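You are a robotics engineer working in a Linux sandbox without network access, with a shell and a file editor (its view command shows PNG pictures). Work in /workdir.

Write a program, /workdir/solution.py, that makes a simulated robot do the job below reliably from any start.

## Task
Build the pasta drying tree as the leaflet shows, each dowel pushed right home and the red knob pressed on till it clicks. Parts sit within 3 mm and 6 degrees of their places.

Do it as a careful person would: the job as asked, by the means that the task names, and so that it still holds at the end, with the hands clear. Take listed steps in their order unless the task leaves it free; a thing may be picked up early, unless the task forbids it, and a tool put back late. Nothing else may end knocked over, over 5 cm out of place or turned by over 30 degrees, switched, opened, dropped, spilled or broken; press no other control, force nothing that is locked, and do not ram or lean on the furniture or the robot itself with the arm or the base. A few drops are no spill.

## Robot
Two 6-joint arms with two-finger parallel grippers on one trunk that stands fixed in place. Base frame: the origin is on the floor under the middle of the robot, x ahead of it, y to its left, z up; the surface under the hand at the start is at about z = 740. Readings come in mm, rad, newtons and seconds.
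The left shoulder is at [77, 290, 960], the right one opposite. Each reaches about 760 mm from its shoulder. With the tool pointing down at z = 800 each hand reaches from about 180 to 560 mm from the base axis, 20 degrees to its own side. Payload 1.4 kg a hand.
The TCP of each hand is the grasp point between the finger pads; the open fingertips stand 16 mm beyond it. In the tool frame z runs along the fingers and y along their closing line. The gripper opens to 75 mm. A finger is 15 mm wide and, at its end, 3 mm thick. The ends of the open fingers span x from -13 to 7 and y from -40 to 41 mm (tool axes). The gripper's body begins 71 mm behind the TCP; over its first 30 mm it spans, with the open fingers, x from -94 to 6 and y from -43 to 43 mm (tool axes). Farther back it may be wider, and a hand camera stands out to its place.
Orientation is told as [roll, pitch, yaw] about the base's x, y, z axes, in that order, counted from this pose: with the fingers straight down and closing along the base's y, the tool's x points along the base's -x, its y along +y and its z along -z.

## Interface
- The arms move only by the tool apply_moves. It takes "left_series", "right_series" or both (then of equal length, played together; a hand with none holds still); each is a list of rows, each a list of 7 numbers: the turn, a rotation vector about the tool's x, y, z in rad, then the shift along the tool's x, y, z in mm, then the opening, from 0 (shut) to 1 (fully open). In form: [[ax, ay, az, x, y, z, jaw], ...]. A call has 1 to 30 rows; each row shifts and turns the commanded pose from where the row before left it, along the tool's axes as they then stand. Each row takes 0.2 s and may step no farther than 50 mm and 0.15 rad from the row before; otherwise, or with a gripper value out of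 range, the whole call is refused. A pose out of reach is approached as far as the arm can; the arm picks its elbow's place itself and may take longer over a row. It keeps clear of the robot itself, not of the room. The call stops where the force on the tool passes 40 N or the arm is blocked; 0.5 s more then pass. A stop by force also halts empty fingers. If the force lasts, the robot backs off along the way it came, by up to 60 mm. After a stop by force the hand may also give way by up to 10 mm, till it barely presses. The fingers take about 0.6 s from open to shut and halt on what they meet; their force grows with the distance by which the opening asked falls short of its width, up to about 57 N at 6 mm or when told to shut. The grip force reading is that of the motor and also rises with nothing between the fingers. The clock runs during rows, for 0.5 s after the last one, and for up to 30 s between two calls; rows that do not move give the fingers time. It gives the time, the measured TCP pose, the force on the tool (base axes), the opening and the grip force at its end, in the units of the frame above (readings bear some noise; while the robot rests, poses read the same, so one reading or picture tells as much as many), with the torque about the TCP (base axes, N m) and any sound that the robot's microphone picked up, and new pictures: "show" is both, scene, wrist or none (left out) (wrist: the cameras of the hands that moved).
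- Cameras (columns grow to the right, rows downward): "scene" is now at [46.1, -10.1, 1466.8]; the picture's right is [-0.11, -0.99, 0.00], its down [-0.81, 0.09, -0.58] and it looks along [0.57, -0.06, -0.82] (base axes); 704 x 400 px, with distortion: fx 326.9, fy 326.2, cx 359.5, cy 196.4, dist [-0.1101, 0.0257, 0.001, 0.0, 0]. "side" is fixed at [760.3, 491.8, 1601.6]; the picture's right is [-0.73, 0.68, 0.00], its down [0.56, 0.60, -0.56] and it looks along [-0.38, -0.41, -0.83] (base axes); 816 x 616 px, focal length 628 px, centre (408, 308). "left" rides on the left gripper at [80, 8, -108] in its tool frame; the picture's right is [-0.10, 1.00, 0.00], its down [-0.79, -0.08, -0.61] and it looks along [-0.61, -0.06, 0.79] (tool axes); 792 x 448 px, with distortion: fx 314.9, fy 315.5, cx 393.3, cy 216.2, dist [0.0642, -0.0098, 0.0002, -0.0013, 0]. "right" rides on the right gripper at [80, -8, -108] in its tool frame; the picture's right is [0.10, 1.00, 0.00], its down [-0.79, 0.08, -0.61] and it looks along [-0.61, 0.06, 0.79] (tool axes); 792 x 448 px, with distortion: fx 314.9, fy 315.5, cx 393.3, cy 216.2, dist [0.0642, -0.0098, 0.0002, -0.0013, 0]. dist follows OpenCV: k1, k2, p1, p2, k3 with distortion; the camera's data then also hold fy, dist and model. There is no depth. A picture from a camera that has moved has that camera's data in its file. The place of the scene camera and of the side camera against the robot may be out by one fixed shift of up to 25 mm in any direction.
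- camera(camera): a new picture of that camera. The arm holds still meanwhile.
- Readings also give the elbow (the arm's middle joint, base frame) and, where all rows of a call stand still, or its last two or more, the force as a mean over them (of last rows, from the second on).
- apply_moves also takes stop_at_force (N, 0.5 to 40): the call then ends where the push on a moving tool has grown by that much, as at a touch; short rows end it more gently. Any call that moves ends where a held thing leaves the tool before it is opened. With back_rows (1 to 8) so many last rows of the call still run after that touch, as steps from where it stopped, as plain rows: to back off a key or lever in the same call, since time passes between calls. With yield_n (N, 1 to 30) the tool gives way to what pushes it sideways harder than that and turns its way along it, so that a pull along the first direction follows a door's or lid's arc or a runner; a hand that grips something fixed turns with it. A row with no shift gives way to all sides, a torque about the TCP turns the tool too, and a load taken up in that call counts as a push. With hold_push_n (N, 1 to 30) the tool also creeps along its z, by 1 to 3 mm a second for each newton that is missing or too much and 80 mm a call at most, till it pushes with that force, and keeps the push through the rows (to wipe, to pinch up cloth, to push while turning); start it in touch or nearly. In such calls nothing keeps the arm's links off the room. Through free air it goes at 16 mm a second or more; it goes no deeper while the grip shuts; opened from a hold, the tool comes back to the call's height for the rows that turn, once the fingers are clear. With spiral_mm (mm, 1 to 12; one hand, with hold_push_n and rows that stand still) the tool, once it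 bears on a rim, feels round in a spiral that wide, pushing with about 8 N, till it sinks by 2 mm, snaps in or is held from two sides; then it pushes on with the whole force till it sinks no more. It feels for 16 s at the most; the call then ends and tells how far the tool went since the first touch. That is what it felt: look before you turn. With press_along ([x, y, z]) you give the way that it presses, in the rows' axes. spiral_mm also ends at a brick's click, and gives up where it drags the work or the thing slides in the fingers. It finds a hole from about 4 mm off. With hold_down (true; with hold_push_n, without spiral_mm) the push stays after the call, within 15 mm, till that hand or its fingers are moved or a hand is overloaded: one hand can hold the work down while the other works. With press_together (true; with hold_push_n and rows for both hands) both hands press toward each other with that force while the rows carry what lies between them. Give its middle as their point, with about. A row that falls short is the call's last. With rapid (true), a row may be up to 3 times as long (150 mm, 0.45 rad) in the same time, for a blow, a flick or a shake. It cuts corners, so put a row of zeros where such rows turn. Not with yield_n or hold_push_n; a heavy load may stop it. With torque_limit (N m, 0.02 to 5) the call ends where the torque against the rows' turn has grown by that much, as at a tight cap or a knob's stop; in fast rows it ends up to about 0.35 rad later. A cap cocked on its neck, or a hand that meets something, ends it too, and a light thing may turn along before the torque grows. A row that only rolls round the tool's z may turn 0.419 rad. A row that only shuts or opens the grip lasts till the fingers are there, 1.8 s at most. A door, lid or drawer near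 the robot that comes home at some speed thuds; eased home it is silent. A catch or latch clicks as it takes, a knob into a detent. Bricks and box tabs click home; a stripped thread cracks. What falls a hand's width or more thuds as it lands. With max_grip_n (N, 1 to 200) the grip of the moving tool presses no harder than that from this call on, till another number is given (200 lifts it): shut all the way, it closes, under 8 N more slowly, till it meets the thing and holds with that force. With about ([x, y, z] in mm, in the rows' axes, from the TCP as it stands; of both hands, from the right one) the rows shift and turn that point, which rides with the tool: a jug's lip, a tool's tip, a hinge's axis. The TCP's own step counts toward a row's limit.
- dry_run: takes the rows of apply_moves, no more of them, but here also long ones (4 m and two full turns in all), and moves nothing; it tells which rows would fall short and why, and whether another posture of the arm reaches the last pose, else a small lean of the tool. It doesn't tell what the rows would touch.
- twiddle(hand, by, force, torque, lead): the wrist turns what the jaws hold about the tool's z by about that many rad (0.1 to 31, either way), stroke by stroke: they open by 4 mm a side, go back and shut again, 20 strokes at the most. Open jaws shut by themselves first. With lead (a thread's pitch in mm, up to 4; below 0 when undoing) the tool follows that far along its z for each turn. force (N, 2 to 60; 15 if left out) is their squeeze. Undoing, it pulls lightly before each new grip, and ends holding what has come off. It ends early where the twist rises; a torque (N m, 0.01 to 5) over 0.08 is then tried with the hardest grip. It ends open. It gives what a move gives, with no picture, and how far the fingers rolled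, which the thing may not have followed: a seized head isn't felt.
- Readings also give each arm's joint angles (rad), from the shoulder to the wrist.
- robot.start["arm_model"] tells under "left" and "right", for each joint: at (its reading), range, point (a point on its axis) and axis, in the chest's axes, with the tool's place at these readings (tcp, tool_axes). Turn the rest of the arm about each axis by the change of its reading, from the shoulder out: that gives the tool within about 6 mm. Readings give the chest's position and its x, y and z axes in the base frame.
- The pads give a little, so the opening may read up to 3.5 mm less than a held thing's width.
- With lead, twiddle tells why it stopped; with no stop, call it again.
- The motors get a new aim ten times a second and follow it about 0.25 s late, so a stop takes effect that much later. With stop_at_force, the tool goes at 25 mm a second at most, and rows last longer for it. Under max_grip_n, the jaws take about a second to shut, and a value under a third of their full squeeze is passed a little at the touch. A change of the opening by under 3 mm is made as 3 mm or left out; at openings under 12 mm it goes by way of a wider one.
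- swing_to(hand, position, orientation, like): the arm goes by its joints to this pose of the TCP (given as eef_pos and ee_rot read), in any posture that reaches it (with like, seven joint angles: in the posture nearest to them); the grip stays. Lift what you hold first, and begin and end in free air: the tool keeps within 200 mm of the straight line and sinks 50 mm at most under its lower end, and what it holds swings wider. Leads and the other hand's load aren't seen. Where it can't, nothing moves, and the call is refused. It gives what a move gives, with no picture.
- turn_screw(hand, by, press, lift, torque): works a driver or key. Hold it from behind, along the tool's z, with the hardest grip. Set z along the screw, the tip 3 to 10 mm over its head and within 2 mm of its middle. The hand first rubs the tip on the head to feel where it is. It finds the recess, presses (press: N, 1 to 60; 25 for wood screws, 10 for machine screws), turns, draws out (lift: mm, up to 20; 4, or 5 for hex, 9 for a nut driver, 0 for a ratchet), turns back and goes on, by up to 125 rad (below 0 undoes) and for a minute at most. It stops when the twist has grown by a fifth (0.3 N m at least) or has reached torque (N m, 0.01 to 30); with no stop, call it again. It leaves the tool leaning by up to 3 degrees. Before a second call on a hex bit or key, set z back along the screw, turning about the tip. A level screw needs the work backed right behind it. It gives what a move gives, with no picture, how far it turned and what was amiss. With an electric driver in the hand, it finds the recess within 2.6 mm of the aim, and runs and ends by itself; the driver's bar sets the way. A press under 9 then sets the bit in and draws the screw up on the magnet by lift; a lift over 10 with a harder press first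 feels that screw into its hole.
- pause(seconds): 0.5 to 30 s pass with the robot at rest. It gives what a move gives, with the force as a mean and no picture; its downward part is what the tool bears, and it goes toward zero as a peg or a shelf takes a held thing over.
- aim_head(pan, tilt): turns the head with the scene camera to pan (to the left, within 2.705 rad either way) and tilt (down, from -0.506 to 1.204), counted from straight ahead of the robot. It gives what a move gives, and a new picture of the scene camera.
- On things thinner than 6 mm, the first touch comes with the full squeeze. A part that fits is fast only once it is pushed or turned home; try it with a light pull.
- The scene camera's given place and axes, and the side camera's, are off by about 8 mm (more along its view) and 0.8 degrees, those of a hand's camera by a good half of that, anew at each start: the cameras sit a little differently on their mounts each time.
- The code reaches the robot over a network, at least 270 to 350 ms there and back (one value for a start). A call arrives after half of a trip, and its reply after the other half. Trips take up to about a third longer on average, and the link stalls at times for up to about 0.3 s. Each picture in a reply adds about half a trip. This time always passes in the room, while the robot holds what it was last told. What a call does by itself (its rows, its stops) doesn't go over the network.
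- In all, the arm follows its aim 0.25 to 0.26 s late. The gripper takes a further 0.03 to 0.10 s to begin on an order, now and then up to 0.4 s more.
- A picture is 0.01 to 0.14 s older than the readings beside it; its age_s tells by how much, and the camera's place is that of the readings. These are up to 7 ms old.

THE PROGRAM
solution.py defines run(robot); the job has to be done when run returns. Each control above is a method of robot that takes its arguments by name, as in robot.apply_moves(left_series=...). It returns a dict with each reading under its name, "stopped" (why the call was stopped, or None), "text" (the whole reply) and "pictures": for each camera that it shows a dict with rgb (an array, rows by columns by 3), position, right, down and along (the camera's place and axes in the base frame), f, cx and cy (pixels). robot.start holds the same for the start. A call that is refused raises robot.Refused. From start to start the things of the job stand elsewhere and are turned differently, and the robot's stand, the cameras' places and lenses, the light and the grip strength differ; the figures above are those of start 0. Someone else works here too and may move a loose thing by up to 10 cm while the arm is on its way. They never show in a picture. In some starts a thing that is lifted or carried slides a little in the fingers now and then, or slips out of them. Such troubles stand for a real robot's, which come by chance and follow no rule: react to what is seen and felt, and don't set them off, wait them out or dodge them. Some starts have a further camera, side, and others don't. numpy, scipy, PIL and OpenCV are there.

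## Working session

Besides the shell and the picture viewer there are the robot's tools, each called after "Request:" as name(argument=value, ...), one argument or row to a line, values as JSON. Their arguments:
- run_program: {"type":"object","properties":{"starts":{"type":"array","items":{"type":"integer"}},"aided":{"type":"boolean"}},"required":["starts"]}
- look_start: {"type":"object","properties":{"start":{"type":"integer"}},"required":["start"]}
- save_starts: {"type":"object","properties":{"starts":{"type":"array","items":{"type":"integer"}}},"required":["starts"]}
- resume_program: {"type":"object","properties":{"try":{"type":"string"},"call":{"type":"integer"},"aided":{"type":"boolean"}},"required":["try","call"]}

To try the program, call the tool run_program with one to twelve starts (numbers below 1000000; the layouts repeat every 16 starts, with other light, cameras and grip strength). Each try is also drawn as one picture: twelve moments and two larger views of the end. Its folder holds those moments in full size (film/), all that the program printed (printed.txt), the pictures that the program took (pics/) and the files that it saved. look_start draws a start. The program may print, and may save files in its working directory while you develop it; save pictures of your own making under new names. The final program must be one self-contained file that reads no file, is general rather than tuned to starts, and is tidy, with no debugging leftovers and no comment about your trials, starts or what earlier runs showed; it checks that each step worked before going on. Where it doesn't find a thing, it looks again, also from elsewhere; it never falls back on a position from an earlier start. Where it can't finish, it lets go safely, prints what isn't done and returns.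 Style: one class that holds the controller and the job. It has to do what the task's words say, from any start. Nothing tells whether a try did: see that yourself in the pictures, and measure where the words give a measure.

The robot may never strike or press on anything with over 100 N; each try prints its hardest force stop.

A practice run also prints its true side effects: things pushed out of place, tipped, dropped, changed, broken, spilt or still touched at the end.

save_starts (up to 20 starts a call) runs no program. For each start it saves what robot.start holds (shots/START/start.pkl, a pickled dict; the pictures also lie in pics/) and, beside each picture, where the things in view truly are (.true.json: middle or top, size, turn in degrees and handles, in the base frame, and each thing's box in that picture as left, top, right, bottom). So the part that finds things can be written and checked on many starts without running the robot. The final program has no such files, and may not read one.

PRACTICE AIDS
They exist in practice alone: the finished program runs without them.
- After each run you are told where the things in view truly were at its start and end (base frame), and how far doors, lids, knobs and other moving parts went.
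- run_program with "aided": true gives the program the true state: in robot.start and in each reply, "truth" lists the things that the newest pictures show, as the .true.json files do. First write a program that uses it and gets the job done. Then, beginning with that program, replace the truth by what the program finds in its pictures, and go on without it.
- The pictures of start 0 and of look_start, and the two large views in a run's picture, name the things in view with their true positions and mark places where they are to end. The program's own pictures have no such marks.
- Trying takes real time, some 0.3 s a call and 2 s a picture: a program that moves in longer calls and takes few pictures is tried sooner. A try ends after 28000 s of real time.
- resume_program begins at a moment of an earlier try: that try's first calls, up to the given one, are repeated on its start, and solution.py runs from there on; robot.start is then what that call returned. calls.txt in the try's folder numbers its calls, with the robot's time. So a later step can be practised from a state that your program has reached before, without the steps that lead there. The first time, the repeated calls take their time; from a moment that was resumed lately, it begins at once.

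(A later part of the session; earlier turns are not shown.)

```bash
cd /workdir/dev; cat src/40_pictures* src/50_filter*
```

```text
# ---------------------------------------------------------------------------------------------- pictures

def view_of(camera, picture):
    """A picture made ready for measuring. Its tone is high on wood and on the knob, and low on the table."""
    axes = Rotation.from_matrix(np.c_[picture['right'], picture['down'], picture['along']]).as_matrix()
    image = cv2.GaussianBlur(np.asarray(picture['rgb'], np.float32), (0, 0), 0.7)
    red, _, blue = np.moveaxis(np.log(image + 15), -1, 0)
    return Box(camera=camera, image=image, tone=red - blue + 0.5 * np.minimum(blue, 4.3),
               given=frame(picture['position'], axes), focal=np.array([picture['f'], picture.get('fy', picture['f'])]),
               centre=np.array([picture['cx'], picture['cy']]) - 0.5, dist=np.asarray(picture.get('dist', np.zeros(5)), float))


def project(view, points):
    """Pixels of points in the camera's frame."""
    depth = np.maximum(points[..., 2], 1e-3)
    x, y = points[..., 0] / depth, points[..., 1] / depth
    k1, k2, p1, p2, k3 = view.dist
    r2 = np.minimum(x * x + y * y, 2.5)
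    gain = 1 + r2 * (k1 + r2 * (k2 + r2 * k3))
    bent = (x * gain + 2 * p1 * x * y + p2 * (r2 + 2 * x * x), y * gain + p1 * (r2 + 2 * y * y) + 2 * p2 * x * y)
    return np.stack(bent, -1) * view.focal + view.centre


def in_picture(view, points, border=4):
    pixels = project(view, points)
    return (points[..., 2] > 45) & np.all((pixels > border) & (pixels < np.array(view.tone.shape[::-1]) - 1 - border), -1)


def sample(image, pixels, method=cv2.INTER_LINEAR):
    """Values of an image at a two-dimensional array of pixels."""
    pixels = np.clip(pixels, -5000, 5000).astype(np.float32)
    return cv2.remap(image, pixels[..., 0], pixels[..., 1], method, borderMode=cv2.BORDER_REPLICATE)


def hidden(points, eye, solids, margin):
    """Which points lie behind one of the solids, grown by margin, as seen from eye."""
    covered = np.zeros(len(points), bool)
    for planes in solids:
        start = planes[:, :3] @ eye + planes[:, 3] - margin
        slope = (points - eye) @ planes[:, :3].T
        cross = -start / np.where(np.abs(slope) < 1e-9, 1e-9, slope)
        covered |= np.where(slope < -1e-9, cross, 0).max(1) < np.where(slope < -1e-9, 1, cross).min(1).clip(None, 1)
    return covered


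def visible(view, points, blockers):
    """Which points of the camera's frame show. blockers: (solids, their pose in that frame, margin)."""
    shown = in_picture(view, points)
    for solids, pose, margin in blockers:
        if shown.any():
            back = inverse(pose)
            shown[shown] = ~hidden(carry(back, points[shown]), back[:3, 3], solids, margin)
    return shown


def outline(view, model, pose, blockers=()):
    """The numbers of a shape's edge samples that show, and which of them lie on its silhouette."""
    sight = inverse(pose)[:3, 3] - model.points
    first, second = np.sum(sight * model.first, 1) > 0, np.sum(sight * model.second, 1) > 0
    picks = np.flatnonzero(np.where(model.smooth, first ^ second, first | second))
    points = model.points[picks] + model.sunk[picks, None] * unit(sight[picks])
    picks = picks[visible(view, carry(pose, points), [(model.solids, pose, -0.05), *blockers])]
    return picks, (first ^ second)[picks]


def trace(view, model, pose, picks):
    """Where edge samples lie in the picture, their outward normals, and how they move with the shape's pose."""
    points = carry(pose, model.points[picks])
    pixels = project(view, points)
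    by_shift = np.stack([project(view, points + 0.01 * axis) - pixels for axis in (X, Y, Z)], -1) * 100
    along = unit(np.einsum('nij,nj->ni', by_shift, model.tangents[picks] @ pose[:3, :3].T))
    outward = np.einsum('nij,nj->ni', by_shift, (model.first[picks] + model.second[picks]) @ pose[:3, :3].T)
    normals = np.c_[-along[:, 1], along[:, 0]]
    normals *= np.where(np.sum(outward * normals, 1) < 0, -1, 1)[:, None]
    return Box(pixels=pixels, normals=normals, scale=view.focal[0] / points[:, 2],
               slopes=np.concatenate([by_shift, np.cross(points[:, None], by_shift)], -1))


def edges_near(view, line, reach):
    """For each sample the three strongest edges within reach.

    Gives their offsets along its normal and, from 0 to 1, how clear they are and how much like wood on their inner side.
    """
    steps = np.arange(-reach - 2, reach + 2.01, 0.5)
    across = line.pixels[:, None] + steps[:, None] * line.normals[:, None]
    along = (line.normals[:, ::-1] * (1, -1))[:, None]
    profile = sum(sample(view.image, across + side * along, cv2.INTER_CUBIC) for side in (-1.5, 0, 1.5)).clip(0) / 3
    slope = length(profile[:, 4:-2] - profile[:, 2:-4])
    before, middle, after = slope[:, :-2], slope[:, 1:-1], slope[:, 2:]
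    peaks = np.where((middle > before) & (middle >= after), middle, 0)
    places = steps[4:-4] + 0.25 * (before - after) / np.minimum(before - 2 * middle + after, -1e-6)
    warmth = np.log((profile[:, :-8, 0] + 5) / (profile[:, :-8, 2] + 5))
    peaks, places, warmth = (np.take_along_axis(values, np.argsort(-peaks, 1)[:, :3], 1) for values in (peaks, places, warmth))
    strength = peaks * np.clip(110 / (profile.mean((1, 2)) + 25), 0.9, 2.2)[:, None]
    trust = np.clip(strength / 14 - 0.15, 0, 1) * (0.7 + 0.3 * strength / (strength[:, :1] + 1e-6))
    return places, trust, np.clip(0.3 + 3.5 * warmth, 0.3, 1)


def contrast(tone, inner, outer):
    """From -1 to 1: how much more like wood the inner pixels are than the outer ones; 0 where the tone is blanked."""
    return np.nan_to_num(np.tanh((sample(tone, inner) - sample(tone, outer)) / 0.4))


def scan(view, eye, tone, thing, stances, spots):
    """Tries a thing in every stance on every spot; gives each spot's best pose and how well its silhouette fits."""
    back, model, scores = inverse(eye), thing.rough, []
    gap = min(7.0, thing.boxes[0][1].min() + 1.5)
    for stance in stances:
        points = carry(stance, model.points) + spots[:, None]
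        tangents, first, second = (v @ stance[:3, :3].T for v in (model.tangents, model.first, model.second))
        sight = eye[:3, 3] - points
        rim = (np.sum(sight * first, -1) > 0) ^ (np.sum(sight * second, -1) > 0)
        used = rim.any(0)
        outward = unit(np.cross(tangents[used], sight[:, used]))
        outward *= gap * np.sign(np.sum(outward * (first + second)[used], -1, keepdims=True))
        inner, outer = (project(view, carry(back, points[:, used] + side * outward)) for side in (-0.7, 1))
        scores.append(np.sum(contrast(tone, inner, outer) * rim[:, used], 1) / rim.sum(1))
    return frame(spots) @ stances[np.argmax(scores, 0)], np.max(scores, 0)


def largest_blob(mask, size):
    opened = cv2.morphologyEx(mask.astype(np.uint8), cv2.MORPH_OPEN, np.ones((size, size)))
    labels = cv2.connectedComponents(opened)[1]
    return labels == 1 + np.argmax(np.bincount(labels.ravel(), minlength=2)[1:])


def blank(view, eye, tone, thing, pose):
    """Blanks the part of a tone picture that a thing covers."""
    cover = np.zeros(tone.shape, np.uint8)
    for centre, half in thing.boxes:
        corners = carry(inverse(eye) @ pose @ centre, slab(-1, 1, -1, 1, -1, 1) * half)
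        cv2.fillConvexPoly(cover, cv2.convexHull(project(view, corners).clip(-5000, 5000).round().astype(np.int32)), 1)
    tone[cover > 0] = np.nan


def darkness(view, thing, pose, blockers=()):
    """How dark the picture is where a thing at this pose (in the camera's frame) has its holes, summed over them."""
    total = 0.0
    for pit in thing.pits:
        mouth = pose @ pit
        facing = -unit(mouth[:3, 3]) @ mouth[:3, 2]
        points = carry(mouth, np.array([(0, 0, 0.2), (16, 0, 0.2), (-16, 0, 0.2)]))
        if facing > 0.2 and visible(view, points[:1], blockers)[0]:
            hole, *beside = np.log(sample(view.image, project(view, points)[None])[0, :, 0] + 10)
            total += np.clip(np.mean(beside) - hole, 0, 1.5) - 0.25
    return total


# ---------------------------------------------------------------------------------------------- the job

ARM_ERROR = np.diag((np.array([1.5, 1.5, 1.5, 2.0, 2.0, 3.0]) * DEGREE) ** 2)
ARM_PLAY = spread(1.8, 0.45)
READING_NOISE = spread(0.4, 0.1)
BEST_SITE = np.array([400.0, -60.0])
HEIGHTS = {'plain': BAR_HEIGHT, 'drilled': BAR_HEIGHT + PLAIN_HEIGHT, 'knob': BAR_HEIGHT + PLAIN_HEIGHT + DRILLED_HEIGHT}
SITE_RADIUS = 165.0                # round the post, the table has to be free for the base to turn
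KEEP_OFF = {'plain': 175.0, 'drilled': 175.0, 'knob': 270.0}   # nearer to the site, a part is in the way or out of reach
PUSH_HEADING = 103 * DEGREE        # where a hole points while its dowel is pushed in
LIGHT_PUSH, STRONGEST_PUSH = 4.5, 33.0   # N
LONGEST_LEAD = 0.43                # rad; a joint that lags farther behind its aim counts as blocked
FOUND = 0.42                       # the least support with which a thing counts as seen
TRIES = 6
LOOKOUTS = (('right', (480, -330, 870)), ('left', (480, 330, 870)), ('right', (480, -60, 870)), ('left', (480, 60, 870)))
PUSHER, HOLDER = 'left', 'right'


class Job:
    """Sees, plans and moves. A step that fails raises RuntimeError and is tried again after a fresh look."""

    def __init__(self, robot):
        self.robot = robot
        self.values, self.parents, self.slots, self.covariance = {}, {}, {}, np.zeros((0, 0))
        self.joints, self.gap, self.force, self.bracket = {}, {}, {}, {}
        self.lost, self.unchecked, self.table, self.site = set(KINDS), set(), None, None
        self.taken, self.seats, self.placed, self.bad_holds, self.snapped = {}, {}, {}, [], False
        self.dropped, self.refuted = set(), []
        self.put('stand', None, frame(), spread(15, 0))
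        self.put('neck', 'stand', frame(), spread(0, 0))
        self.put('scene', 'neck', frame(), spread((6, 6, 10), 0.7))
        for hand in HANDS:
            self.put(f'{hand} arm', None, np.zeros(6), ARM_ERROR)
            self.put(f'{hand} hand', f'{hand} arm', frame(), ARM_PLAY)
        self.read(robot.start)
        for hand in HANDS:
            given = view_of(hand, robot.start['pictures'][hand]).given
            self.bracket[hand] = inverse(arm_at(hand, self.joints[hand]).tool) @ given
            self.put(hand, f'{hand} hand', self.bracket[hand], spread(4, 0.35))
        self.aim = dict(self.joints)
        self.trim = {hand: np.zeros(6) for hand in HANDS}
        self.jaw = dict.fromkeys(HANDS, FULL_GAP)

    # ------------------------------------------------------------------------------------------ the filter
    # Every camera, hand and thing is a node whose value is its pose on its parent; an arm's value is the
    # error of its joint readings. The covariance covers small changes of all the values.

    def put(self, name, parent, value, doubt):
        """Sets a node anew, forgetting what was known of it."""
        if name not in self.slots:
            self.slots[name] = slice(len(self.covariance), len(self.covariance) + 6)
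            self.covariance = np.pad(self.covariance, (0, 6))
        slot = self.slots[name]
        self.covariance[slot], self.covariance[:, slot] = 0, 0
        self.covariance[slot, slot] = doubt
        self.values[name], self.parents[name] = value, parent

    def loosen(self, name, doubt):
        self.covariance[self.slots[name], self.slots[name]] += doubt

    def locate(self, name):
        """A node's pose in the base frame, and how that moves with the values."""
        if name is None:
            return frame(), np.zeros((6, len(self.covariance)))
        pose, slopes = self.locate(self.parents[name])
        if name.endswith(' arm'):
            hand = name.split()[0]
            arm = arm_at(hand, self.joints[hand] + self.values[name])
            slopes[:, self.slots[name]] = np.c_[np.cross(arm.points, arm.axes), arm.axes].T
            return arm.tool, slopes
        pose = pose @ self.values[name]
        slopes[:, self.slots[name]] = adjoint(pose)
        return pose, slopes

    def pose(self, name):
        return self.locate(name)[0]

    def lineage(self, name):
        return [] if name is None else [name, *self.lineage(self.parents[name])]

    def things(self):
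        return [name for name in KINDS if name in self.values and not self.lost.intersection(self.lineage(name))]

    def parts(self):
        return [name for name in self.things() if KINDS[name].tracked]

    def riders(self, name):
        """The things that ride on a hand or on a thing, that thing included."""
        return [other for other in self.things() if name in self.lineage(other)]

    def hang(self, name, parent):
        """Makes a node ride on another parent from now on."""
        (pose, slopes), (base, base_slopes) = self.locate(name), self.locate(parent)
        change = np.eye(len(self.covariance))
        change[self.slots[name]] = adjoint(inverse(pose)) @ (slopes - base_slopes)
        self.covariance = change @ self.covariance @ change.T
        self.values[name], self.parents[name] = twist(twist_of(inverse(base) @ pose)), parent

    def uproot(self, name, parent):
        """Hangs one of several joined parts on another parent, and the rest of them on that part."""
        chain = [node for node in self.lineage(name) if node in KINDS]
        for node, below in zip(chain, [parent] + chain):
            self.hang(node, below)

    def relabel(self, name, twin):
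        """Takes a thing to lie turned in a way that leaves its outline as it is."""
        change = np.eye(len(self.covariance))
        change[self.slots[name], self.slots[name]] = adjoint(inverse(twin))
        self.covariance = change @ self.covariance @ change.T
        self.values[name] = self.values[name] @ twin

    def stepped(self, values, step):
        return {name: value + step[self.slots[name]] if value.ndim == 1 else value @ twist(step[self.slots[name]])
                for name, value in values.items()}

    def pin(self, name, base, place, doubt):
        """Tells the filter that a node lies at place on base, within this doubt."""
        (pose, slopes), (base_pose, base_slopes) = self.locate(name), self.locate(base)
        slopes = adjoint(inverse(pose)) @ (slopes - base_slopes)
        gain = self.covariance @ slopes.T @ np.linalg.inv(slopes @ self.covariance @ slopes.T + doubt)
        self.values = self.stepped(self.values, gain @ twist_of(inverse(pose) @ base_pose @ place))
        self.covariance = self.covariance - gain @ slopes @ self.covariance

    def read(self, reply):
        for hand in HANDS:
            axes = Rotation.from_euler('xyz', reply[f'{hand}_ee_rot']).as_matrix()
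            self.note_posture(hand, frame(reply[f'{hand}_eef_pos'], axes) @ hand_down())
            self.gap[hand], self.force[hand] = reply[f'{hand}_finger_gap'], np.array(reply[f'{hand}_wrist_force'])

    def note_posture(self, hand, tool):
        """Takes a reading of the tool's pose; the farther the arm has gone, the less is known of its play."""
        joints = joints_at(hand, tool)
        way = length(joints - self.joints.get(hand, joints))
        self.joints[hand] = joints
        if way > 1e-3:
            name, kept = f'{hand} hand', np.exp(-way / 0.8)
            self.values[name] = twist(kept * twist_of(self.values[name]))
            self.covariance[self.slots[name]] *= kept
            self.covariance[:, self.slots[name]] *= kept
            self.loosen(name, (1 - kept ** 2) * ARM_PLAY + READING_NOISE * min(1.0, way / 0.01))

    # ------------------------------------------------------------------------------------------ seeing

    def photo(self, camera):
        view = view_of(camera, self.robot.camera(camera=camera)['pictures'][camera])
        if camera == 'scene':
            self.values['neck'] = view.given
        return view

    def blockers(self, camera, eye=None):
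        """All that may stand in a camera's way, by name: solids, their pose in the camera's frame, and a margin."""
        back = inverse(self.pose(camera) if eye is None else eye)
        found = {name: (KINDS[name].fine.solids, back @ self.pose(name), 0.8) for name in self.things()}
        for hand in HANDS:
            if hand == camera:
                found[f'{hand} hand'] = (gripper_solids(self.gap[hand])[2:], inverse(self.values[hand]), 1.0)
            else:
                found[f'{hand} hand'] = (gripper_solids(self.gap[hand]), back @ self.pose(f'{hand} hand'), 3.0)
                for k, link in enumerate(arm_at(hand, self.joints[hand]).links[1:4]):
                    found[f'{hand} link {k}'] = (LINK_SOLIDS[k], back @ link, 0.0)
        return found

    def lay(self, sights, root, anew):
        """Lays each sight's edges into its picture; anew also works out which show. Seams between parts have no say."""
        blockers = {camera: self.blockers(camera) for camera in {s.view.camera for s in sights}} if anew else None
        for sight in sights:
            (eye, eye_slopes), (pose, slopes) = self.locate(sight.view.camera), self.locate(sight.name)
            pose = inverse(eye) @ pose
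            if anew:
                others = {name: blocker for name, blocker in blockers[sight.view.camera].items() if name != sight.name}
                sight.picks, sight.rim = outline(sight.view, sight.model, pose, others.values())
                sight.say = np.where(sight.rim, 1, 0.1)
                for solids, place, _ in [others[name] for name in BARS + POSTS if name in others and sight.name in KINDS]:
                    seam = within(solids, carry(inverse(place) @ pose, sight.model.points[sight.picks]), 4.0)
                    sight.rim[seam], sight.say[seam] = False, 0
            sight.line = trace(sight.view, sight.model, pose, sight.picks)
            sight.modes = adjoint(inverse(eye)) @ (slopes - eye_slopes) @ root
        return [sight for sight in sights if len(sight.picks)]

    def hunt(self, sights):
        """A coarse search along the filter's main doubts for the step that best lays the silhouettes on wood."""
        stride = max(1, sum(sight.rim.sum() for sight in sights) // 200)
        rims = [(s, np.flatnonzero(s.rim)[::stride]) for s in sights if s.rim.any()]
        moves = [s.line.slopes[picks].reshape(-1, 6) @ s.modes for s, picks in rims]
        if not moves:
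            return 0.0
        _, sizes, modes = np.linalg.svd(np.vstack(moves) / np.sqrt(sum(map(len, moves)) / 2), full_matrices=False)
        modes = modes[sizes > 1.0][:8].T
        if not modes.size:
            return 0.0
        random, mean, root = np.random.default_rng(0), np.zeros(modes.shape[1]), 1.3 * np.eye(modes.shape[1])
        for gap, count in ((5, 5000), (4, 2000), (3, 1000), (2.5, 800), (2, 600), (1.5, 600)):
            tries = mean + random.standard_normal((count, len(mean))) @ root.T
            scores = -0.3 * np.sum(tries ** 2, 1)
            for (sight, picks), move in zip(rims, moves):
                pixels = sight.line.pixels[picks] + (tries @ (move @ modes).T).reshape(count, -1, 2)
                reach = gap * sight.line.normals[picks] * (0.5 if sight.view.camera == 'scene' else 1)
                scores += contrast(sight.view.tone, pixels - reach, pixels + reach).sum(1)
            best, weights = tries[np.argsort(-scores)[:30]], np.linspace(1, 0.1, 30) ** 2
            mean = np.average(best, 0, weights)
            root = np.linalg.cholesky(1.5 * np.atleast_2d(np.cov(best.T, aweights=weights)) + 0.03 * root @ root.T)
        return modes @ best[:5].mean(0)

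    def settle(self, sights, prior, root, total, widths):
        """Draws the edges home from a first guess, trusting ever narrower bands of pixels round them."""
        for number, width in enumerate(widths):
            self.values = self.stepped(prior, root @ total)
            shown = self.lay(sights, root, number == 0)
            for sight in shown:
                sight.width = max(0.5, width * (0.6 if sight.view.camera == 'scene' else 1))
                sight.offsets, sight.clear, wooden = edges_near(sight.view, sight.line, max(5, round(2 * sight.width)))
                sight.trust = sight.clear * (wooden if sight.name in KINDS else 1)
                sight.slopes = np.einsum('nij,ni->nj', sight.line.slopes, sight.line.normals)
                sight.density = np.clip(np.r_[length(np.diff(sight.line.pixels, axis=0)), 3] / 3, 0.2, 1)
            step = np.zeros(len(total))
            for _ in range(3):
                information, pull, score = np.eye(len(total)), -total, 0.0
                for sight in shown:
                    weights, offsets = self.match(sight, sight.slopes @ (sight.modes @ step))
                    information = information + sight.modes.T @ (sight.slopes.T * weights @ sight.slopes) @ sight.modes
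                    pull = pull + sight.modes.T @ (sight.slopes.T @ (weights * offsets))
                    score += weights.sum()
                step = np.linalg.solve(information, pull)
            total = total + step
        return Box(total=total, information=information, score=score - 0.5 * total @ total)

    def fit(self, sights):
        """Updates the filter with the edges of these sights, and notes on each which of them were found."""
        sizes, axes = np.linalg.eigh(self.covariance)
        root = axes[:, sizes > 1e-12] * np.sqrt(sizes[sizes > 1e-12])
        prior, still = self.values, np.zeros(root.shape[1])
        guesses = [still, still + self.hunt(self.lay(sights, root, True))]
        best = max((self.settle(sights, prior, root, guess, (4, 3, 2, 1.4, 1)) for guess in guesses), key=lambda fit: fit.score)
        best = self.settle(sights, prior, root, best.total, (1, 0.7, 0.5, 0.5))
        self.values = self.stepped(prior, root @ best.total)
        self.covariance = root @ np.linalg.solve(best.information, root.T)

    @staticmethod
    def match(sight, expected):
        """Picks for each sample the edge that agrees best with the offset expected; gives weights and offsets."""
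        sight.errors = np.abs(sight.offsets - expected[:, None])
        agreement = sight.trust / (1 + (sight.errors / (1.5 * sight.width)) ** 2) ** 2
        best = (np.arange(len(expected)), np.argmax(agreement, 1))
        return agreement[best] * sight.density / max(1.0, sight.width) ** 2, sight.offsets[best]

    @staticmethod
    def merit(sights):
        """How closely the fitted silhouettes lie on edges of wood, from 0 to 1; every picture has about the same say."""
        found, count = 1.5, 2.5
        for sight in [sight for sight in sights if len(sight.picks)]:
            weights = sight.density * sight.rim * min(1, 25 / (sight.density @ sight.rim + 1))
            found, count = found + weights @ (sight.trust / (1 + (sight.errors / 2) ** 4)).max(1), count + weights.sum()
        return found / count

    def support(self, name, sights):
        """The share of a thing's edges that was found, for that way of moving it in which the share is least."""
        middle, found, expected, count = self.pose(name) @ frame(KINDS[name].middle), 0, 0, 25
        for sight in sights:
            slopes = sight.slopes @ adjoint(inverse(self.pose(sight.view.camera)) @ middle) / sight.line.scale[:, None]
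            weights = sight.density * sight.say
            hits = np.any((sight.errors < np.clip(2.5 * sight.line.scale, 2, 5)[:, None]) & (sight.clear > 0.15), 1)
            found, expected = found + slopes.T * (weights * hits) @ slopes, expected + slopes.T * weights @ slopes
            count += weights.sum()
        slight = 0.02 * count * np.diag([1, 1, 1, 1600, 1600, 1600])
        return np.linalg.eigvals(np.linalg.solve(expected + slight, found + slight)).real.min()

    def sights(self, views, names):
        return [Box(view=view, name=name, model=KINDS[name].fine) for view in views for name in names
                if in_picture(view, carry(inverse(self.pose(view.camera)) @ self.pose(name), KINDS[name].balls[:, :3]), -40).any()]

    def judge(self, sights):
        """The support of each thing of which enough shows in these fitted sights."""
        shown = {name: [sight for sight in sights if sight.name == name and len(sight.picks)] for name in KINDS}
        return {name: self.support(name, own) for name, own in shown.items() if sum(sight.density.sum() for sight in own) > 8}

    def see(self, views, names=None):
        """Fits the things to the pictures, leaving out those that are not where they were. Gives their support."""
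        sights = self.sights(views, self.parts() if names is None else names)
        before, seen = (self.values, self.covariance), {}
        while sights:
            for in_own_hand in (True, False):
                group = [sight for sight in sights if (sight.name in self.riders(f'{sight.view.camera} hand')) == in_own_hand]
                if group:
                    self.fit(group)
            seen.update(self.judge(sights))
            if all(seen.get(sight.name, 1) > FOUND for sight in sights):
                break
            self.values, self.covariance = before
            sights = [sight for sight in sights if seen.get(sight.name, 0) > FOUND]
        return seen

    def find_mount(self, hand, views):
        """Finds where a hand's camera sits, from the edges of the open fingers."""
        model, mount = finger_marks(self.gap[hand]), self.bracket[hand]
        moves = np.column_stack(mesh(*[np.arange(-12, 12.1, 1.5)] * 3))
        scores = np.zeros(len(moves))
        for view in views:
            normals, image = trace(view, model, inverse(mount), slice(None)).normals, np.log(view.image + 15)
            for batch in np.array_split(np.arange(len(moves)), 10):
                pixels = project(view, carry(inverse(mount), model.points - moves[batch, None]))
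                profile = np.array([sample(image, pixels + step * normals) for step in range(-3, 4)])
                scores[batch] += np.minimum(length(profile[2:] - profile[:-2]).max(0), 0.25).mean(1)
        self.put(hand, f'{hand} hand', frame(moves[np.argmax(scores)]) @ mount, spread(1.5, 0.35))
        self.fit([Box(view=view, name=f'{hand} hand', model=model) for view in views])
        self.loosen(hand, spread(0.3, 0.1))

    def find_turn(self, name, view):
        """Finds from its tenon or its holes how a post is turned, and which way round it lies if it has fallen over."""
        thing, turns = KINDS[name], spin(Z, np.arange(0, 360, 4) * DEGREE)
        if not stands(self.pose(name)):
            shifts, rolls = mesh(np.arange(-30, 31, 2), np.arange(0, 360, 45) * DEGREE)
            turns = np.vstack([flip @ shift(z=shifts) @ spin(Z, rolls) for flip in (frame(), end_for_end(thing))])
        blockers = [blocker for other, blocker in self.blockers(view.camera).items() if other != name]
        scores = np.zeros(len(turns))
        for k, pose in enumerate(inverse(self.pose(view.camera)) @ self.pose(name) @ turns):
            picks, _ = outline(view, thing.fine, pose, blockers)
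            if len(picks):
                offsets, trust, _ = edges_near(view, trace(view, thing.fine, pose, picks), 2)
                scores[k] = np.sum((trust / (1 + offsets ** 2)).max(1) - 0.2) + 30 * darkness(view, thing, pose, blockers)
        self.relabel(name, turns[np.argmax(scores)])
        self.jog(name, 1, 3)
```

```bash
cd /workdir/dev; cat src/55_survey* src/60_motion*
```

```text
    # ------------------------------------------------------------------------------------------ finding things

    def find_table(self, view):
        """Finds the table top by its colour, and the leaflet as the large grey patch that stands on it."""
        x, y = np.meshgrid(np.arange(100, 1100, 10.0), np.arange(-900, 900, 10.0), indexing='ij')
        cells = np.stack([x, y, np.full(x.shape, TABLE)], -1)
        points = carry(inverse(self.pose('scene')), cells)
        colour = np.log(sample(cv2.blur(view.image, (3, 3)), project(view, points)) + 5)
        hue = colour - colour.mean(-1, keepdims=True)
        usual = np.median(hue[(x > 300) & (x < 600) & (y > -400) & (y < 200)], 0)
        alike = length(hue - usual) < max(0.08, 0.55 * length(usual))
        self.table = ConvexHull(cells[largest_blob(alike & in_picture(view, points), 3)][:, :2]).equations
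        patch = cells[largest_blob(~alike & (hue[..., 0] - hue[..., 2] < 0.35) & (self.inside_table(cells) > 0) & (x > 400), 3)]
        if len(patch) > 60:
            angles = np.arange(-45, 46, 2) * DEGREE
            depths = patch[:, :2] @ np.array([np.cos(angles), np.sin(angles)])
            fronts = depths < np.percentile(depths, 2, axis=0) + 15
            best = np.argmax(fronts.sum(0))
            self.spot('leaflet', frame(patch[fronts[:, best]].mean(0)) @ spin(Z, angles[best]) @ shift(x=-10), view)

    def inside_table(self, points):
        """How far points lie inside the table's edge."""
        return -(points[..., :2] @ self.table[:, :2].T + self.table[:, 2]).max(-1)

    def search(self, view, tone, thing, stance, turns):
        """Tries a thing in one stance all over the table: gives poses and scores, the best first."""
        eye, middle = self.pose(view.camera), carry(stance, thing.middle)
        x, y = np.meshgrid(np.arange(100, 1000, thing.pitch), np.arange(-850, 850, thing.pitch))
        cells = np.stack([x, y, np.full(x.shape, TABLE)], -1)
        points = carry(inverse(eye), cells + middle[2] * Z)
        pixels = project(view, points)
        red, green, blue = np.moveaxis(np.log(sample(cv2.blur(view.image, (3, 3)), pixels) + 5), -1, 0)
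        likely = red - green > 0.55 if thing is KNOB else red - blue > 0.2
        leaflet = [blocker for name, blocker in self.blockers(view.camera).items() if name == 'leaflet']
        shown = visible(view, points.reshape(-1, 3), leaflet).reshape(likely.shape)
        spots = cells[likely & shown & np.isfinite(sample(tone, pixels)) & (self.inside_table(cells) > -15)]
        turned = spin(Z, turns * DEGREE) @ shift(*-middle[:2]) @ stance
        found = [scan(view, eye, tone, thing, turned, spots[first:first + 500]) for first in range(0, len(spots), 500)]
        poses, scores = (np.concatenate(part) for part in zip((frame()[None], [-1]), *found))
        order = np.argsort(-scores)
        return poses[order], scores[order]

    def places(self, view, tone, name):
        """Where a picture most likely shows a lost part, for each way in which it may rest. A post may have fallen over."""
        thing, found = KINDS[name], []
        least = 0.3 if name in self.parents.values() or name in self.dropped else 0.5
        for stance in [FLAT] if name in BARS else [STANDING, TOPPLED] if name in POSTS else [STANDING]:
            poses, scores = self.search(view, tone, thing, *stance)
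            if scores[0] > least and not (found and name not in self.dropped):
                found += [poses[0]] + ([poses[0] @ end_for_end(thing)] if stance is TOPPLED else [])
        return found

    def choose_place(self, name, poses, view):
        """Of several poses of a lost part, the one whose edges fit best and which a close look has not refuted."""
        state, scores = (dict(self.values), dict(self.parents), set(self.lost)), []
        self.put(name, None, poses[0], spread(0, 0))
        covariance = self.covariance
        for pose in poses:
            self.covariance = covariance.copy()
            self.spot(name, pose, view)
            sights = self.sights([view], [name])
            self.fit(sights)
            refuted = sum(length(pose[:3, 2] - bad[:3, 2]) < 0.5 for other, bad in self.refuted if other == name)
            scores.append(self.merit(sights) + self.judge(sights).get(name, 0) - 0.3 * refuted)
            self.values, self.parents, self.lost = (type(part)(part) for part in state)
        self.covariance = covariance
        return poses[np.argmax(scores)]

    def spot(self, name, pose, view, flat=True):
        """Enters a thing at a pose from a picture, so that it shares that camera's error. Unless flat, it may lean on something."""
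        thing, eye = KINDS[name], self.pose(view.camera)
        doubt = level_spread(pose, 8, (20, 20, 12 if name in POSTS and stands(pose) else 3))
        ray = unit(carry(inverse(pose), eye[:3, 3]) - thing.middle)
        doubt[:3, :3] += np.outer(ray, ray) * 300 ** 2
        self.put(name, view.camera, inverse(eye) @ pose, doubt)
        self.hang(name, None)
        if name in POSTS and not stands(pose):
            flat = self.clearance(place_balls(pose, thing.balls), self.layout(name)) > 3
        self.rest(name, self.pose(name), 0.2 if flat else 16 if name in POSTS else 12)
        self.lost.discard(name)
        self.unchecked.add(name)

    def rest(self, name, pose, doubt):
        """Tells the filter that a thing lies as high and as level as at this pose."""
        self.pin(name, None, pose, level_spread(pose, (1e3, 1e3, doubt), (doubt / 2, doubt / 2, 1e3)))

    def jog(self, name, shift_doubt, turn_doubt):
        """Allows for a thing's having slid on the table."""
        self.loosen(name, level_spread(self.pose(name), (shift_doubt, shift_doubt, 0), (0, 0, turn_doubt)))

    def refit(self, name, views):
        """Looks for a held part that may have slid between the pads, from several first guesses. Gives its support."""
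        sights, values, covariance, fits = self.sights(views, [name]), self.values, self.covariance, []
        if not sights:
            return 1.0
        lengthwise = spread(np.where(KINDS[name].boxes[0][1] > 40, 6, 0.3), 0.3)
        turns = [0] if name == 'knob' else np.arange(-18, 19, 6) * DEGREE
        for turn, slack in [(0, 0)] + [(turn, 1) for turn in turns]:
            self.values, self.covariance = {**values, name: spin(Y, turn) @ values[name]}, covariance.copy()
            turned = adjoint(inverse(self.values[name]))
            for doubt in (turned @ spread((6, 0.5, 6), (1, 4, 1)) @ turned.T, lengthwise) if slack else [0]:
                self.loosen(name, doubt)
                self.fit(sights)
            merit, support = self.merit(sights), self.judge(sights).get(name, 1)
            fits.append((merit + 0.3 * support - 0.08 * slack, support, self.values, self.covariance))
            if not slack and min(merit, support) > 0.75:
                break
        _, support, *best = max(fits, key=lambda fit: fit[0])
        self.values, self.covariance = best if support > FOUND else (values, covariance)
        return support

    def rattle(self):
        """Allows for the joined parts' having moved within the play of their joints."""
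        for name, join in self.placed.items():
            self.loosen(name if self.parents[name] == join.base else join.base, join.wobble ** 2 * spread(0.8, (0.5, 0.5, 1.2)))
            self.pin(name, join.base, self.seats[name], spread(0.35, (0.9, 0.9, 3.0)))

    def loose(self):
        return [name for name in self.parts() if self.parents[name] is None]

    def missing(self):
        return [name for name in self.lost if KINDS[name].tracked]

    def on_seat(self, name):
        """Whether a part was last known on its seat, but not yet found to be home."""
        return name in self.seats and name not in self.placed and self.parents[name] in KINDS

    def unexplained(self, view):
        """A picture's tone, blanked where it shows parts that are accounted for."""
        tone = view.tone.copy()
        for name in KINDS:
            if name in self.parts() or self.on_seat(name) and self.parents[name] in self.parts():
                blank(view, self.pose(view.camera), tone, KINDS[name], self.pose(name))
        return tone

    def pick_out(self, view):
        """Looks in one picture for all the parts that are lost."""
        eye, tone, found = self.pose(view.camera), self.unexplained(view), {}
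        for name in ('foot', 'cross', 'drilled', 'plain', 'knob'):
            if name in self.lost and not (name != 'foot' and 'foot' in self.lost and self.parents.get('cross') == 'foot'):
                poses = self.places(view, tone, name)
                if poses:
                    found[name] = poses[0] if len(poses) == 1 else self.choose_place(name, poses, view)
                    blank(view, eye, tone, KINDS[name], found[name])
        if 'foot' in found and 'cross' in found:
            bars = (found['foot'] @ spin(Z, np.pi / 2), found['cross'])
            nearby = shift(*mesh((-4, 0, 4), (-8, -4, 0, 4, 8)))
            holes = [max(darkness(view, CROSS, pose) for pose in inverse(eye) @ bar @ nearby) for bar in bars]
            if holes[0] > holes[1]:
                found['cross'], found['foot'] = bars[0], bars[1] @ spin(Z, np.pi / 2)
        elif 'foot' in found and self.parents.get('cross') == 'foot':
            turn = heading(found['foot'][:3, 0]) - heading(self.pose('foot')[:3, 0])
            found['foot'] = found['foot'] @ spin(Z, wrapped(turn, np.pi / 2) - turn)
        for name, pose in found.items():
            self.spot(name, pose, view)
        if 'foot' not in self.lost:
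            found.update(self.pick_out_dowels(view, self.unexplained(view)))
        for name in found:
            self.doubt(self.see([view], [name]), [name])
            self.jog(name, 1.5, 0.5)
        if 'rack' in self.lost and not self.lost.intersection(DOWELS):
            middles = np.array([carry(self.pose(name), DOWEL.middle) for name in DOWELS])
            self.spot('rack', shift(*middles.mean(0)[:2], TABLE) @ spin(Z, heading(self.pose(DOWELS[0])[:3, 2])), view)

    def pick_out_dowels(self, view, tone):
        """Enters the lost dowels that a picture shows, on their rest or wherever they have fallen."""
        missing, found = [name for name in DOWELS if name in self.lost], {}
        if not missing:
            return found
        poses, scores = self.search(view, tone, DOWEL, *ON_RACK)
        poses = poses[scores > 0.45]
        while missing and len(poses):
            name = missing.pop(0)
            found[name], middle, flat = poses[0], carry(poses[0], DOWEL.middle), True
            if 'rack' not in self.lost:
                on_rack = inverse(self.pose('rack')) @ poses[0]
                flat = abs(on_rack[0, 2]) > 0.99 and np.all(np.abs(carry(on_rack, DOWEL.middle)[:2]) < (40, 160))
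            ray = middle - self.pose(view.camera)[:3, 3]
            self.spot(name, frame(ray * (0 if flat else (5 - RACK_HEIGHT) / ray[2])) @ poses[0], view, flat)
            apart = np.abs(carry(inverse(poses[0]), carry(poses, DOWEL.middle)) - DOWEL.middle)
            poses = poses[(apart[:, 1] > 25) | (apart[:, 2] > 150)]
        return found

    def doubt(self, seen, names):
        """Gives up those of the named things that were not where they should have shown."""
        self.lost.update(self.unseen(names, seen))

    # ------------------------------------------------------------------------------------------ room to move

    def posture(self, hand, poses):
        """The joint readings at which the hand truly has these poses."""
        return joints_at(hand, poses @ inverse(self.values[f'{hand} hand'])) - self.values[f'{hand} arm']

    def layout(self, *but):
        """The poses of all things but the named ones and what rides on them."""
        return {name: self.pose(name) for name in self.things() if not set(but).intersection(self.lineage(name))}

    def cargo(self, name):
        """The balls that fill a thing and all that rides on it, in the frame of that thing or hand."""
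        back = inverse(self.pose(name))
        return np.vstack([np.zeros((0, 4))] + [place_balls(back @ self.pose(other), KINDS[other].balls)
                                               for other in self.riders(name)])

    def body(self, hand, joints, gap, cargo):
        """The balls that fill an arm in these postures: those of the fingers and their load, and all the others."""
        arm = arm_at(hand, joints + self.values[f'{hand} arm'])
        tool = arm.tool @ self.values[f'{hand} hand']
        return (place_balls(tool, np.vstack([finger_balls(gap), cargo])),
                np.concatenate([place_balls(tool, HAND_BALLS), link_balls(arm)], -2))

    def balls(self, hand):
        """The room that an arm claims from the other one."""
        ends, rest = self.body(hand, self.joints[hand], self.gap[hand], self.cargo(f'{hand} hand'))
        return np.vstack([ends, rest + (0, 0, 0, ARM_GUARD)])

    def room(self, hand, joints, gap, layout, cargo=np.zeros((0, 4)), touch=(), other=None):
        """How far an arm keeps from everything in each posture. The fingers may touch the things named in touch."""
        ends, rest = self.body(hand, joints, gap, cargo)
        whole = np.concatenate([ends, rest], -2)
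        gaps = [(whole[..., 2] - whole[..., 3]).min(-1) - TABLE, gap_to_box(whole, *ROBOT_PLATE), gap_to_box(whole, *ROBOT_MAST)]
        gaps.append(gap_to_box(whole[..., :-sum(map(len, LINK_BALLS)), :], frame(SHOULDER[hand]), ARM_FOOT))
        for name, pose in layout.items():
            gaps += [gap_to_box(rest if name in touch else whole, pose @ centre, half) for centre, half in KINDS[name].boxes]
        if other is not None:
            gaps.append(gap_to_balls(whole, other))
        return np.where(leeway(joints) < 0, -50, np.min(gaps, 0))

    def route(self, hand, goal, margin=22.0):
        """Postures that lead from the present one to goal, clear of everything; none if no way is found."""
        start = np.clip(self.joints[hand], JOINT_LOW + 1e-3, JOINT_HIGH - 1e-3)
        setting = dict(gap=max(self.gap[hand], self.jaw[hand]), layout=self.layout(f'{hand} hand'),
                       cargo=self.cargo(f'{hand} hand'), other=self.balls(OTHER[hand]))
        ends = np.array([start, goal])
        end_room = self.room(hand, ends, **setting)

        def travel(a, b):
            return length((a - b) * JOINT_LEVER)

        def clear(a, b):
            way = np.linspace(a, b, int(travel(a, b) / 12) + 2)
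            needed = np.minimum(margin, (end_room - 1 + 0.08 * travel(way[:, None], ends)).min(1))
            return np.all(self.room(hand, way, **setting) >= needed)

        if clear(start, goal):
            return [goal]
        random = np.random.default_rng(int(margin))
        scatter = random.normal(0, 0.35, (1200, 6)) * random.uniform(0.3, 1.5, (1200, 1))
        vias = start + random.uniform(-0.1, 1.1, (1200, 1)) * (goal - start) + scatter
        over_table = np.all(np.abs(arm_at(hand, vias).tool[:, :3, 3] - (400, 0, 950)) < (300, 560, 300), 1)
        vias = vias[over_table & (self.room(hand, vias, **setting) > margin + 5)]
        vias = vias[np.argsort(travel(vias, start) + travel(vias, goal))]
        vias = np.vstack([vias[:130], vias[130::4]])
        out, back = [], []
        for via in vias:
            leaves, arrives = clear(start, via), clear(via, goal)
            if leaves and arrives:
                return [via, goal]
            out += [via] * bool(leaves)
            back += [via] * bool(arrives)
        pairs = sorted(((a, b) for a in out for b in back), key=lambda p: travel(start, p[0]) + travel(*p) + travel(p[1], goal))
        for a, b in pairs[:200]:
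            if clear(a, b):
                return [a, b, goal]
        return self.route(hand, goal, margin / 2) if margin > 10 else []

    # ------------------------------------------------------------------------------------------ moving

    def send(self, ways):
        """Leads the hands' aims through these postures, a row each, and lets them come to rest."""
        count = max(map(len, ways.values())) + 1
        ways = {hand: np.vstack([self.aim[hand], way, np.repeat(way[-1:], count - len(way), 0)]) for hand, way in ways.items()}
        for first in range(0, count, 30):
            parts, series = {hand: way[first:first + 31] for hand, way in ways.items()}, {}
            for hand, part in parts.items():
                tools = arm_at(hand, part).tool
                steps = [twist_of(step).tolist() for step in inverse(tools[:-1]) @ tools[1:]]
                series[f'{hand}_series'] = [[*step[3:], *step[:3], self.jaw[hand] / FULL_GAP] for step in steps]
            reply = self.robot.apply_moves(**series)
            self.read(reply)
            self.snapped |= bool(re.search('heard:.*(snap|click)', reply['text']))
            short = re.search(r'out of reach.*?row (\d+)', reply['text'])
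            for hand, part in parts.items():
                row = int(short[1]) if short else len(part) + 1
                self.aim[hand] = self.joints[hand] if reply['stopped'] else part[min(row, len(part)) - 1:row + 1].mean(0)
            if reply['stopped'] or short:
                raise RuntimeError(reply['stopped'] or 'the robot cut a move short')

    def paced(self, hand, way, stride):
        """Picks rows from a dense way: easing in and out, and stride mm long at the most."""
        way = np.vstack([self.aim[hand], way])
        tools = arm_at(hand, way).tool
        steps = inverse(tools[:-1]) @ tools[1:]
        turns = Rotation.from_matrix(steps[:, :3, :3]).magnitude()
        along = np.r_[0, np.cumsum(np.maximum(length(steps[:, :3, 3]), 300 * turns) + 1e-6)]
        shares = np.linspace(0, 1, int(1.5 * along[-1] / stride) + 2)[1:]
        return np.column_stack([np.interp(along[-1] * shares ** 2 * (3 - 2 * shares), along, column) for column in way.T])

    def aims(self, hand, way):
        """The aims under which the soft, rubbing joints follow a way of postures."""
        lead = np.clip((way - np.vstack([self.joints[hand], way[:-1]])) * len(way) / 1e-3, -1, 1)
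        return way + self.trim[hand] + JOINT_FRICTION * lead

    def travel(self, hand, goal):
        """Goes to a posture, round whatever is in the way."""
        corners = [self.joints[hand], *self.route(hand, goal)]
        if len(corners) < 2:
            raise RuntimeError(f'the {hand} arm finds no free way')
        for start, end in zip(corners, corners[1:]):
            self.send({hand: self.paced(hand, self.aims(hand, np.linspace(start, end, 30)[1:]), 38)})

    def slide(self, hand, pose, stride=15.0):
        """Goes straight to a pose."""
        way = self.posture(hand, glide(self.pose(f'{hand} hand'), pose, np.linspace(0, 1, 13)[1:]))
        if leeway(way).min() < -0.04:
            raise RuntimeError(f'the {hand} arm does not reach')
        self.send({hand: self.paced(hand, self.aims(hand, way), stride)})

    def nudge(self, hand, pose, tolerance=0.7):
        """Goes straight to a pose in free air, and trims the aim until the readings agree."""
        goal = self.posture(hand, pose)
        self.slide(hand, pose)
        for _ in range(3):
            miss = twist_of(inverse(arm_at(hand, goal).tool) @ arm_at(hand, self.joints[hand]).tool)
            if length(miss * (1, 1, 1, 120, 120, 120)) < tolerance:
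                break
            self.trim[hand] = self.trim[hand] + 0.7 * np.clip(goal - self.joints[hand], -0.03, 0.03)
            self.send({hand: self.aims(hand, goal[None])})

    def advance(self, hand, way):
        """Shifts a hand's aim along a vector at an even pace, so that what the joints bear stays the same."""
        shares = np.linspace(0, 1, int(length(way) / 3) + 2)
        postures = self.posture(hand, frame(np.outer(shares, way)) @ self.pose(f'{hand} hand'))
        self.send({hand: self.aim[hand] + postures[1:] - postures[0]})

    def lead(self, hand, joints, point, force):
        """By how much the joints' aims must lead these postures for the hand to push with this force at this point."""
        arm = arm_at(hand, joints + self.values[f'{hand} arm'])
        return np.cross(arm.axes, point - arm.points) @ force / JOINT_STIFFNESS

    def lean(self, postures, point, forces):
        """Makes hands push from these postures with these forces; they get there in step, and bend a little."""
        leads = {hand: self.lead(hand, joints, point, forces[hand]) for hand, joints in postures.items()}
        share = LONGEST_LEAD / max([LONGEST_LEAD] + [np.abs(lead).max() for lead in leads.values()])
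        aims = {hand: joints + self.trim[hand] + share * leads[hand] for hand, joints in postures.items()}
        ways = {hand: length((aim - self.aim[hand]) * JOINT_LEVER) for hand, aim in aims.items()}
        for hand, way in ways.items():
            self.loosen(f'{hand} hand', spread(0.03 * way, 0.01 * way))
        if max(ways.values(), default=0) > 1:
            self.send({hand: np.linspace(self.aim[hand], aim, 3 + int(max(ways.values()) / 8))[1:] for hand, aim in aims.items()})

    def relax(self):
        """Lets the hands stop pushing where they are."""
        busy = [hand for hand in HANDS if hand in self.taken or np.abs(self.aim[hand] - self.joints[hand]).max() > 0.03]
        self.lean({hand: self.joints[hand] for hand in busy}, np.zeros(3), dict.fromkeys(busy, np.zeros(3)))

    def set_jaws(self, hand, gap):
        self.jaw[hand] = gap
        self.send({hand: self.aim[hand][None]})

    def park(self, hand):
        """Takes a hand out of the way, unless it holds something."""
        goal = joints_at(hand, PARK[hand])
        if hand not in self.taken and length(goal - self.joints[hand]) > 0.1:
            self.travel(hand, goal)

    def withdraw(self, hand):
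        """Draws an empty hand out of a tight place: back along its fingers, or else upward."""
        now = self.pose(f'{hand} hand')
        poses = np.array([now, now @ shift(z=-STAND_OFF), shift(z=STAND_OFF) @ now])
        room = self.room(hand, self.posture(hand, poses), self.gap[hand], self.layout(), other=self.balls(OTHER[hand]))
        if room[0] < 20 and room[1:].max() > room[0]:
            self.slide(hand, poses[1 if room[1] > room[0] else 2])

    def watch(self, hand, point, distance, pitch, through=(), drop=0.0):
        """Brings a hand's camera to where it has a free view of a point, and leaves the other arm room to sink by drop."""
        bearing = heading(point - SHOULDER[hand])
        yaws, pitches, ranges = mesh(np.arange(-75, 76, 15) * DEGREE, np.arange(0, 76, 12.5) * DEGREE, distance * np.array([1, 1.2, 1.5, 1.9]))
        sight = self.values[hand][:3, 3] + np.outer(ranges, (-np.sin(0.35), 0, np.cos(0.35)))
        poses = frame(point) @ hand_down(pitches, bearing + yaws) @ frame(-sight)
        joints = self.posture(hand, poses)
        other = np.vstack([self.balls(OTHER[hand]) + (0, 0, -share * drop, 10) for share in (0, 1)])
        room = self.room(hand, joints, self.gap[hand], self.layout(f'{hand} hand'), other=other)
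        costs = strain(joints) + 2 * (pitches - pitch) ** 2 + 2 * (ranges / distance - 1) + np.clip(35 - room, 0, None) / 15
        for k in [k for k in np.argsort(costs) if room[k] > 15][:60]:
            eye = poses[k] @ self.values[hand]
            before = carry(inverse(eye), point) * (1 - 32 / ranges[k])
            if any(hidden(carry(inverse(pose), before[None]), inverse(pose)[:3, 3], solids, 8)[0]
                   for name, (solids, pose, _) in self.blockers(hand, eye).items() if name not in (f'{hand} hand', *through)):
                continue
            if self.route(hand, joints[k]):
                self.travel(hand, joints[k])
                return True
        return False
```

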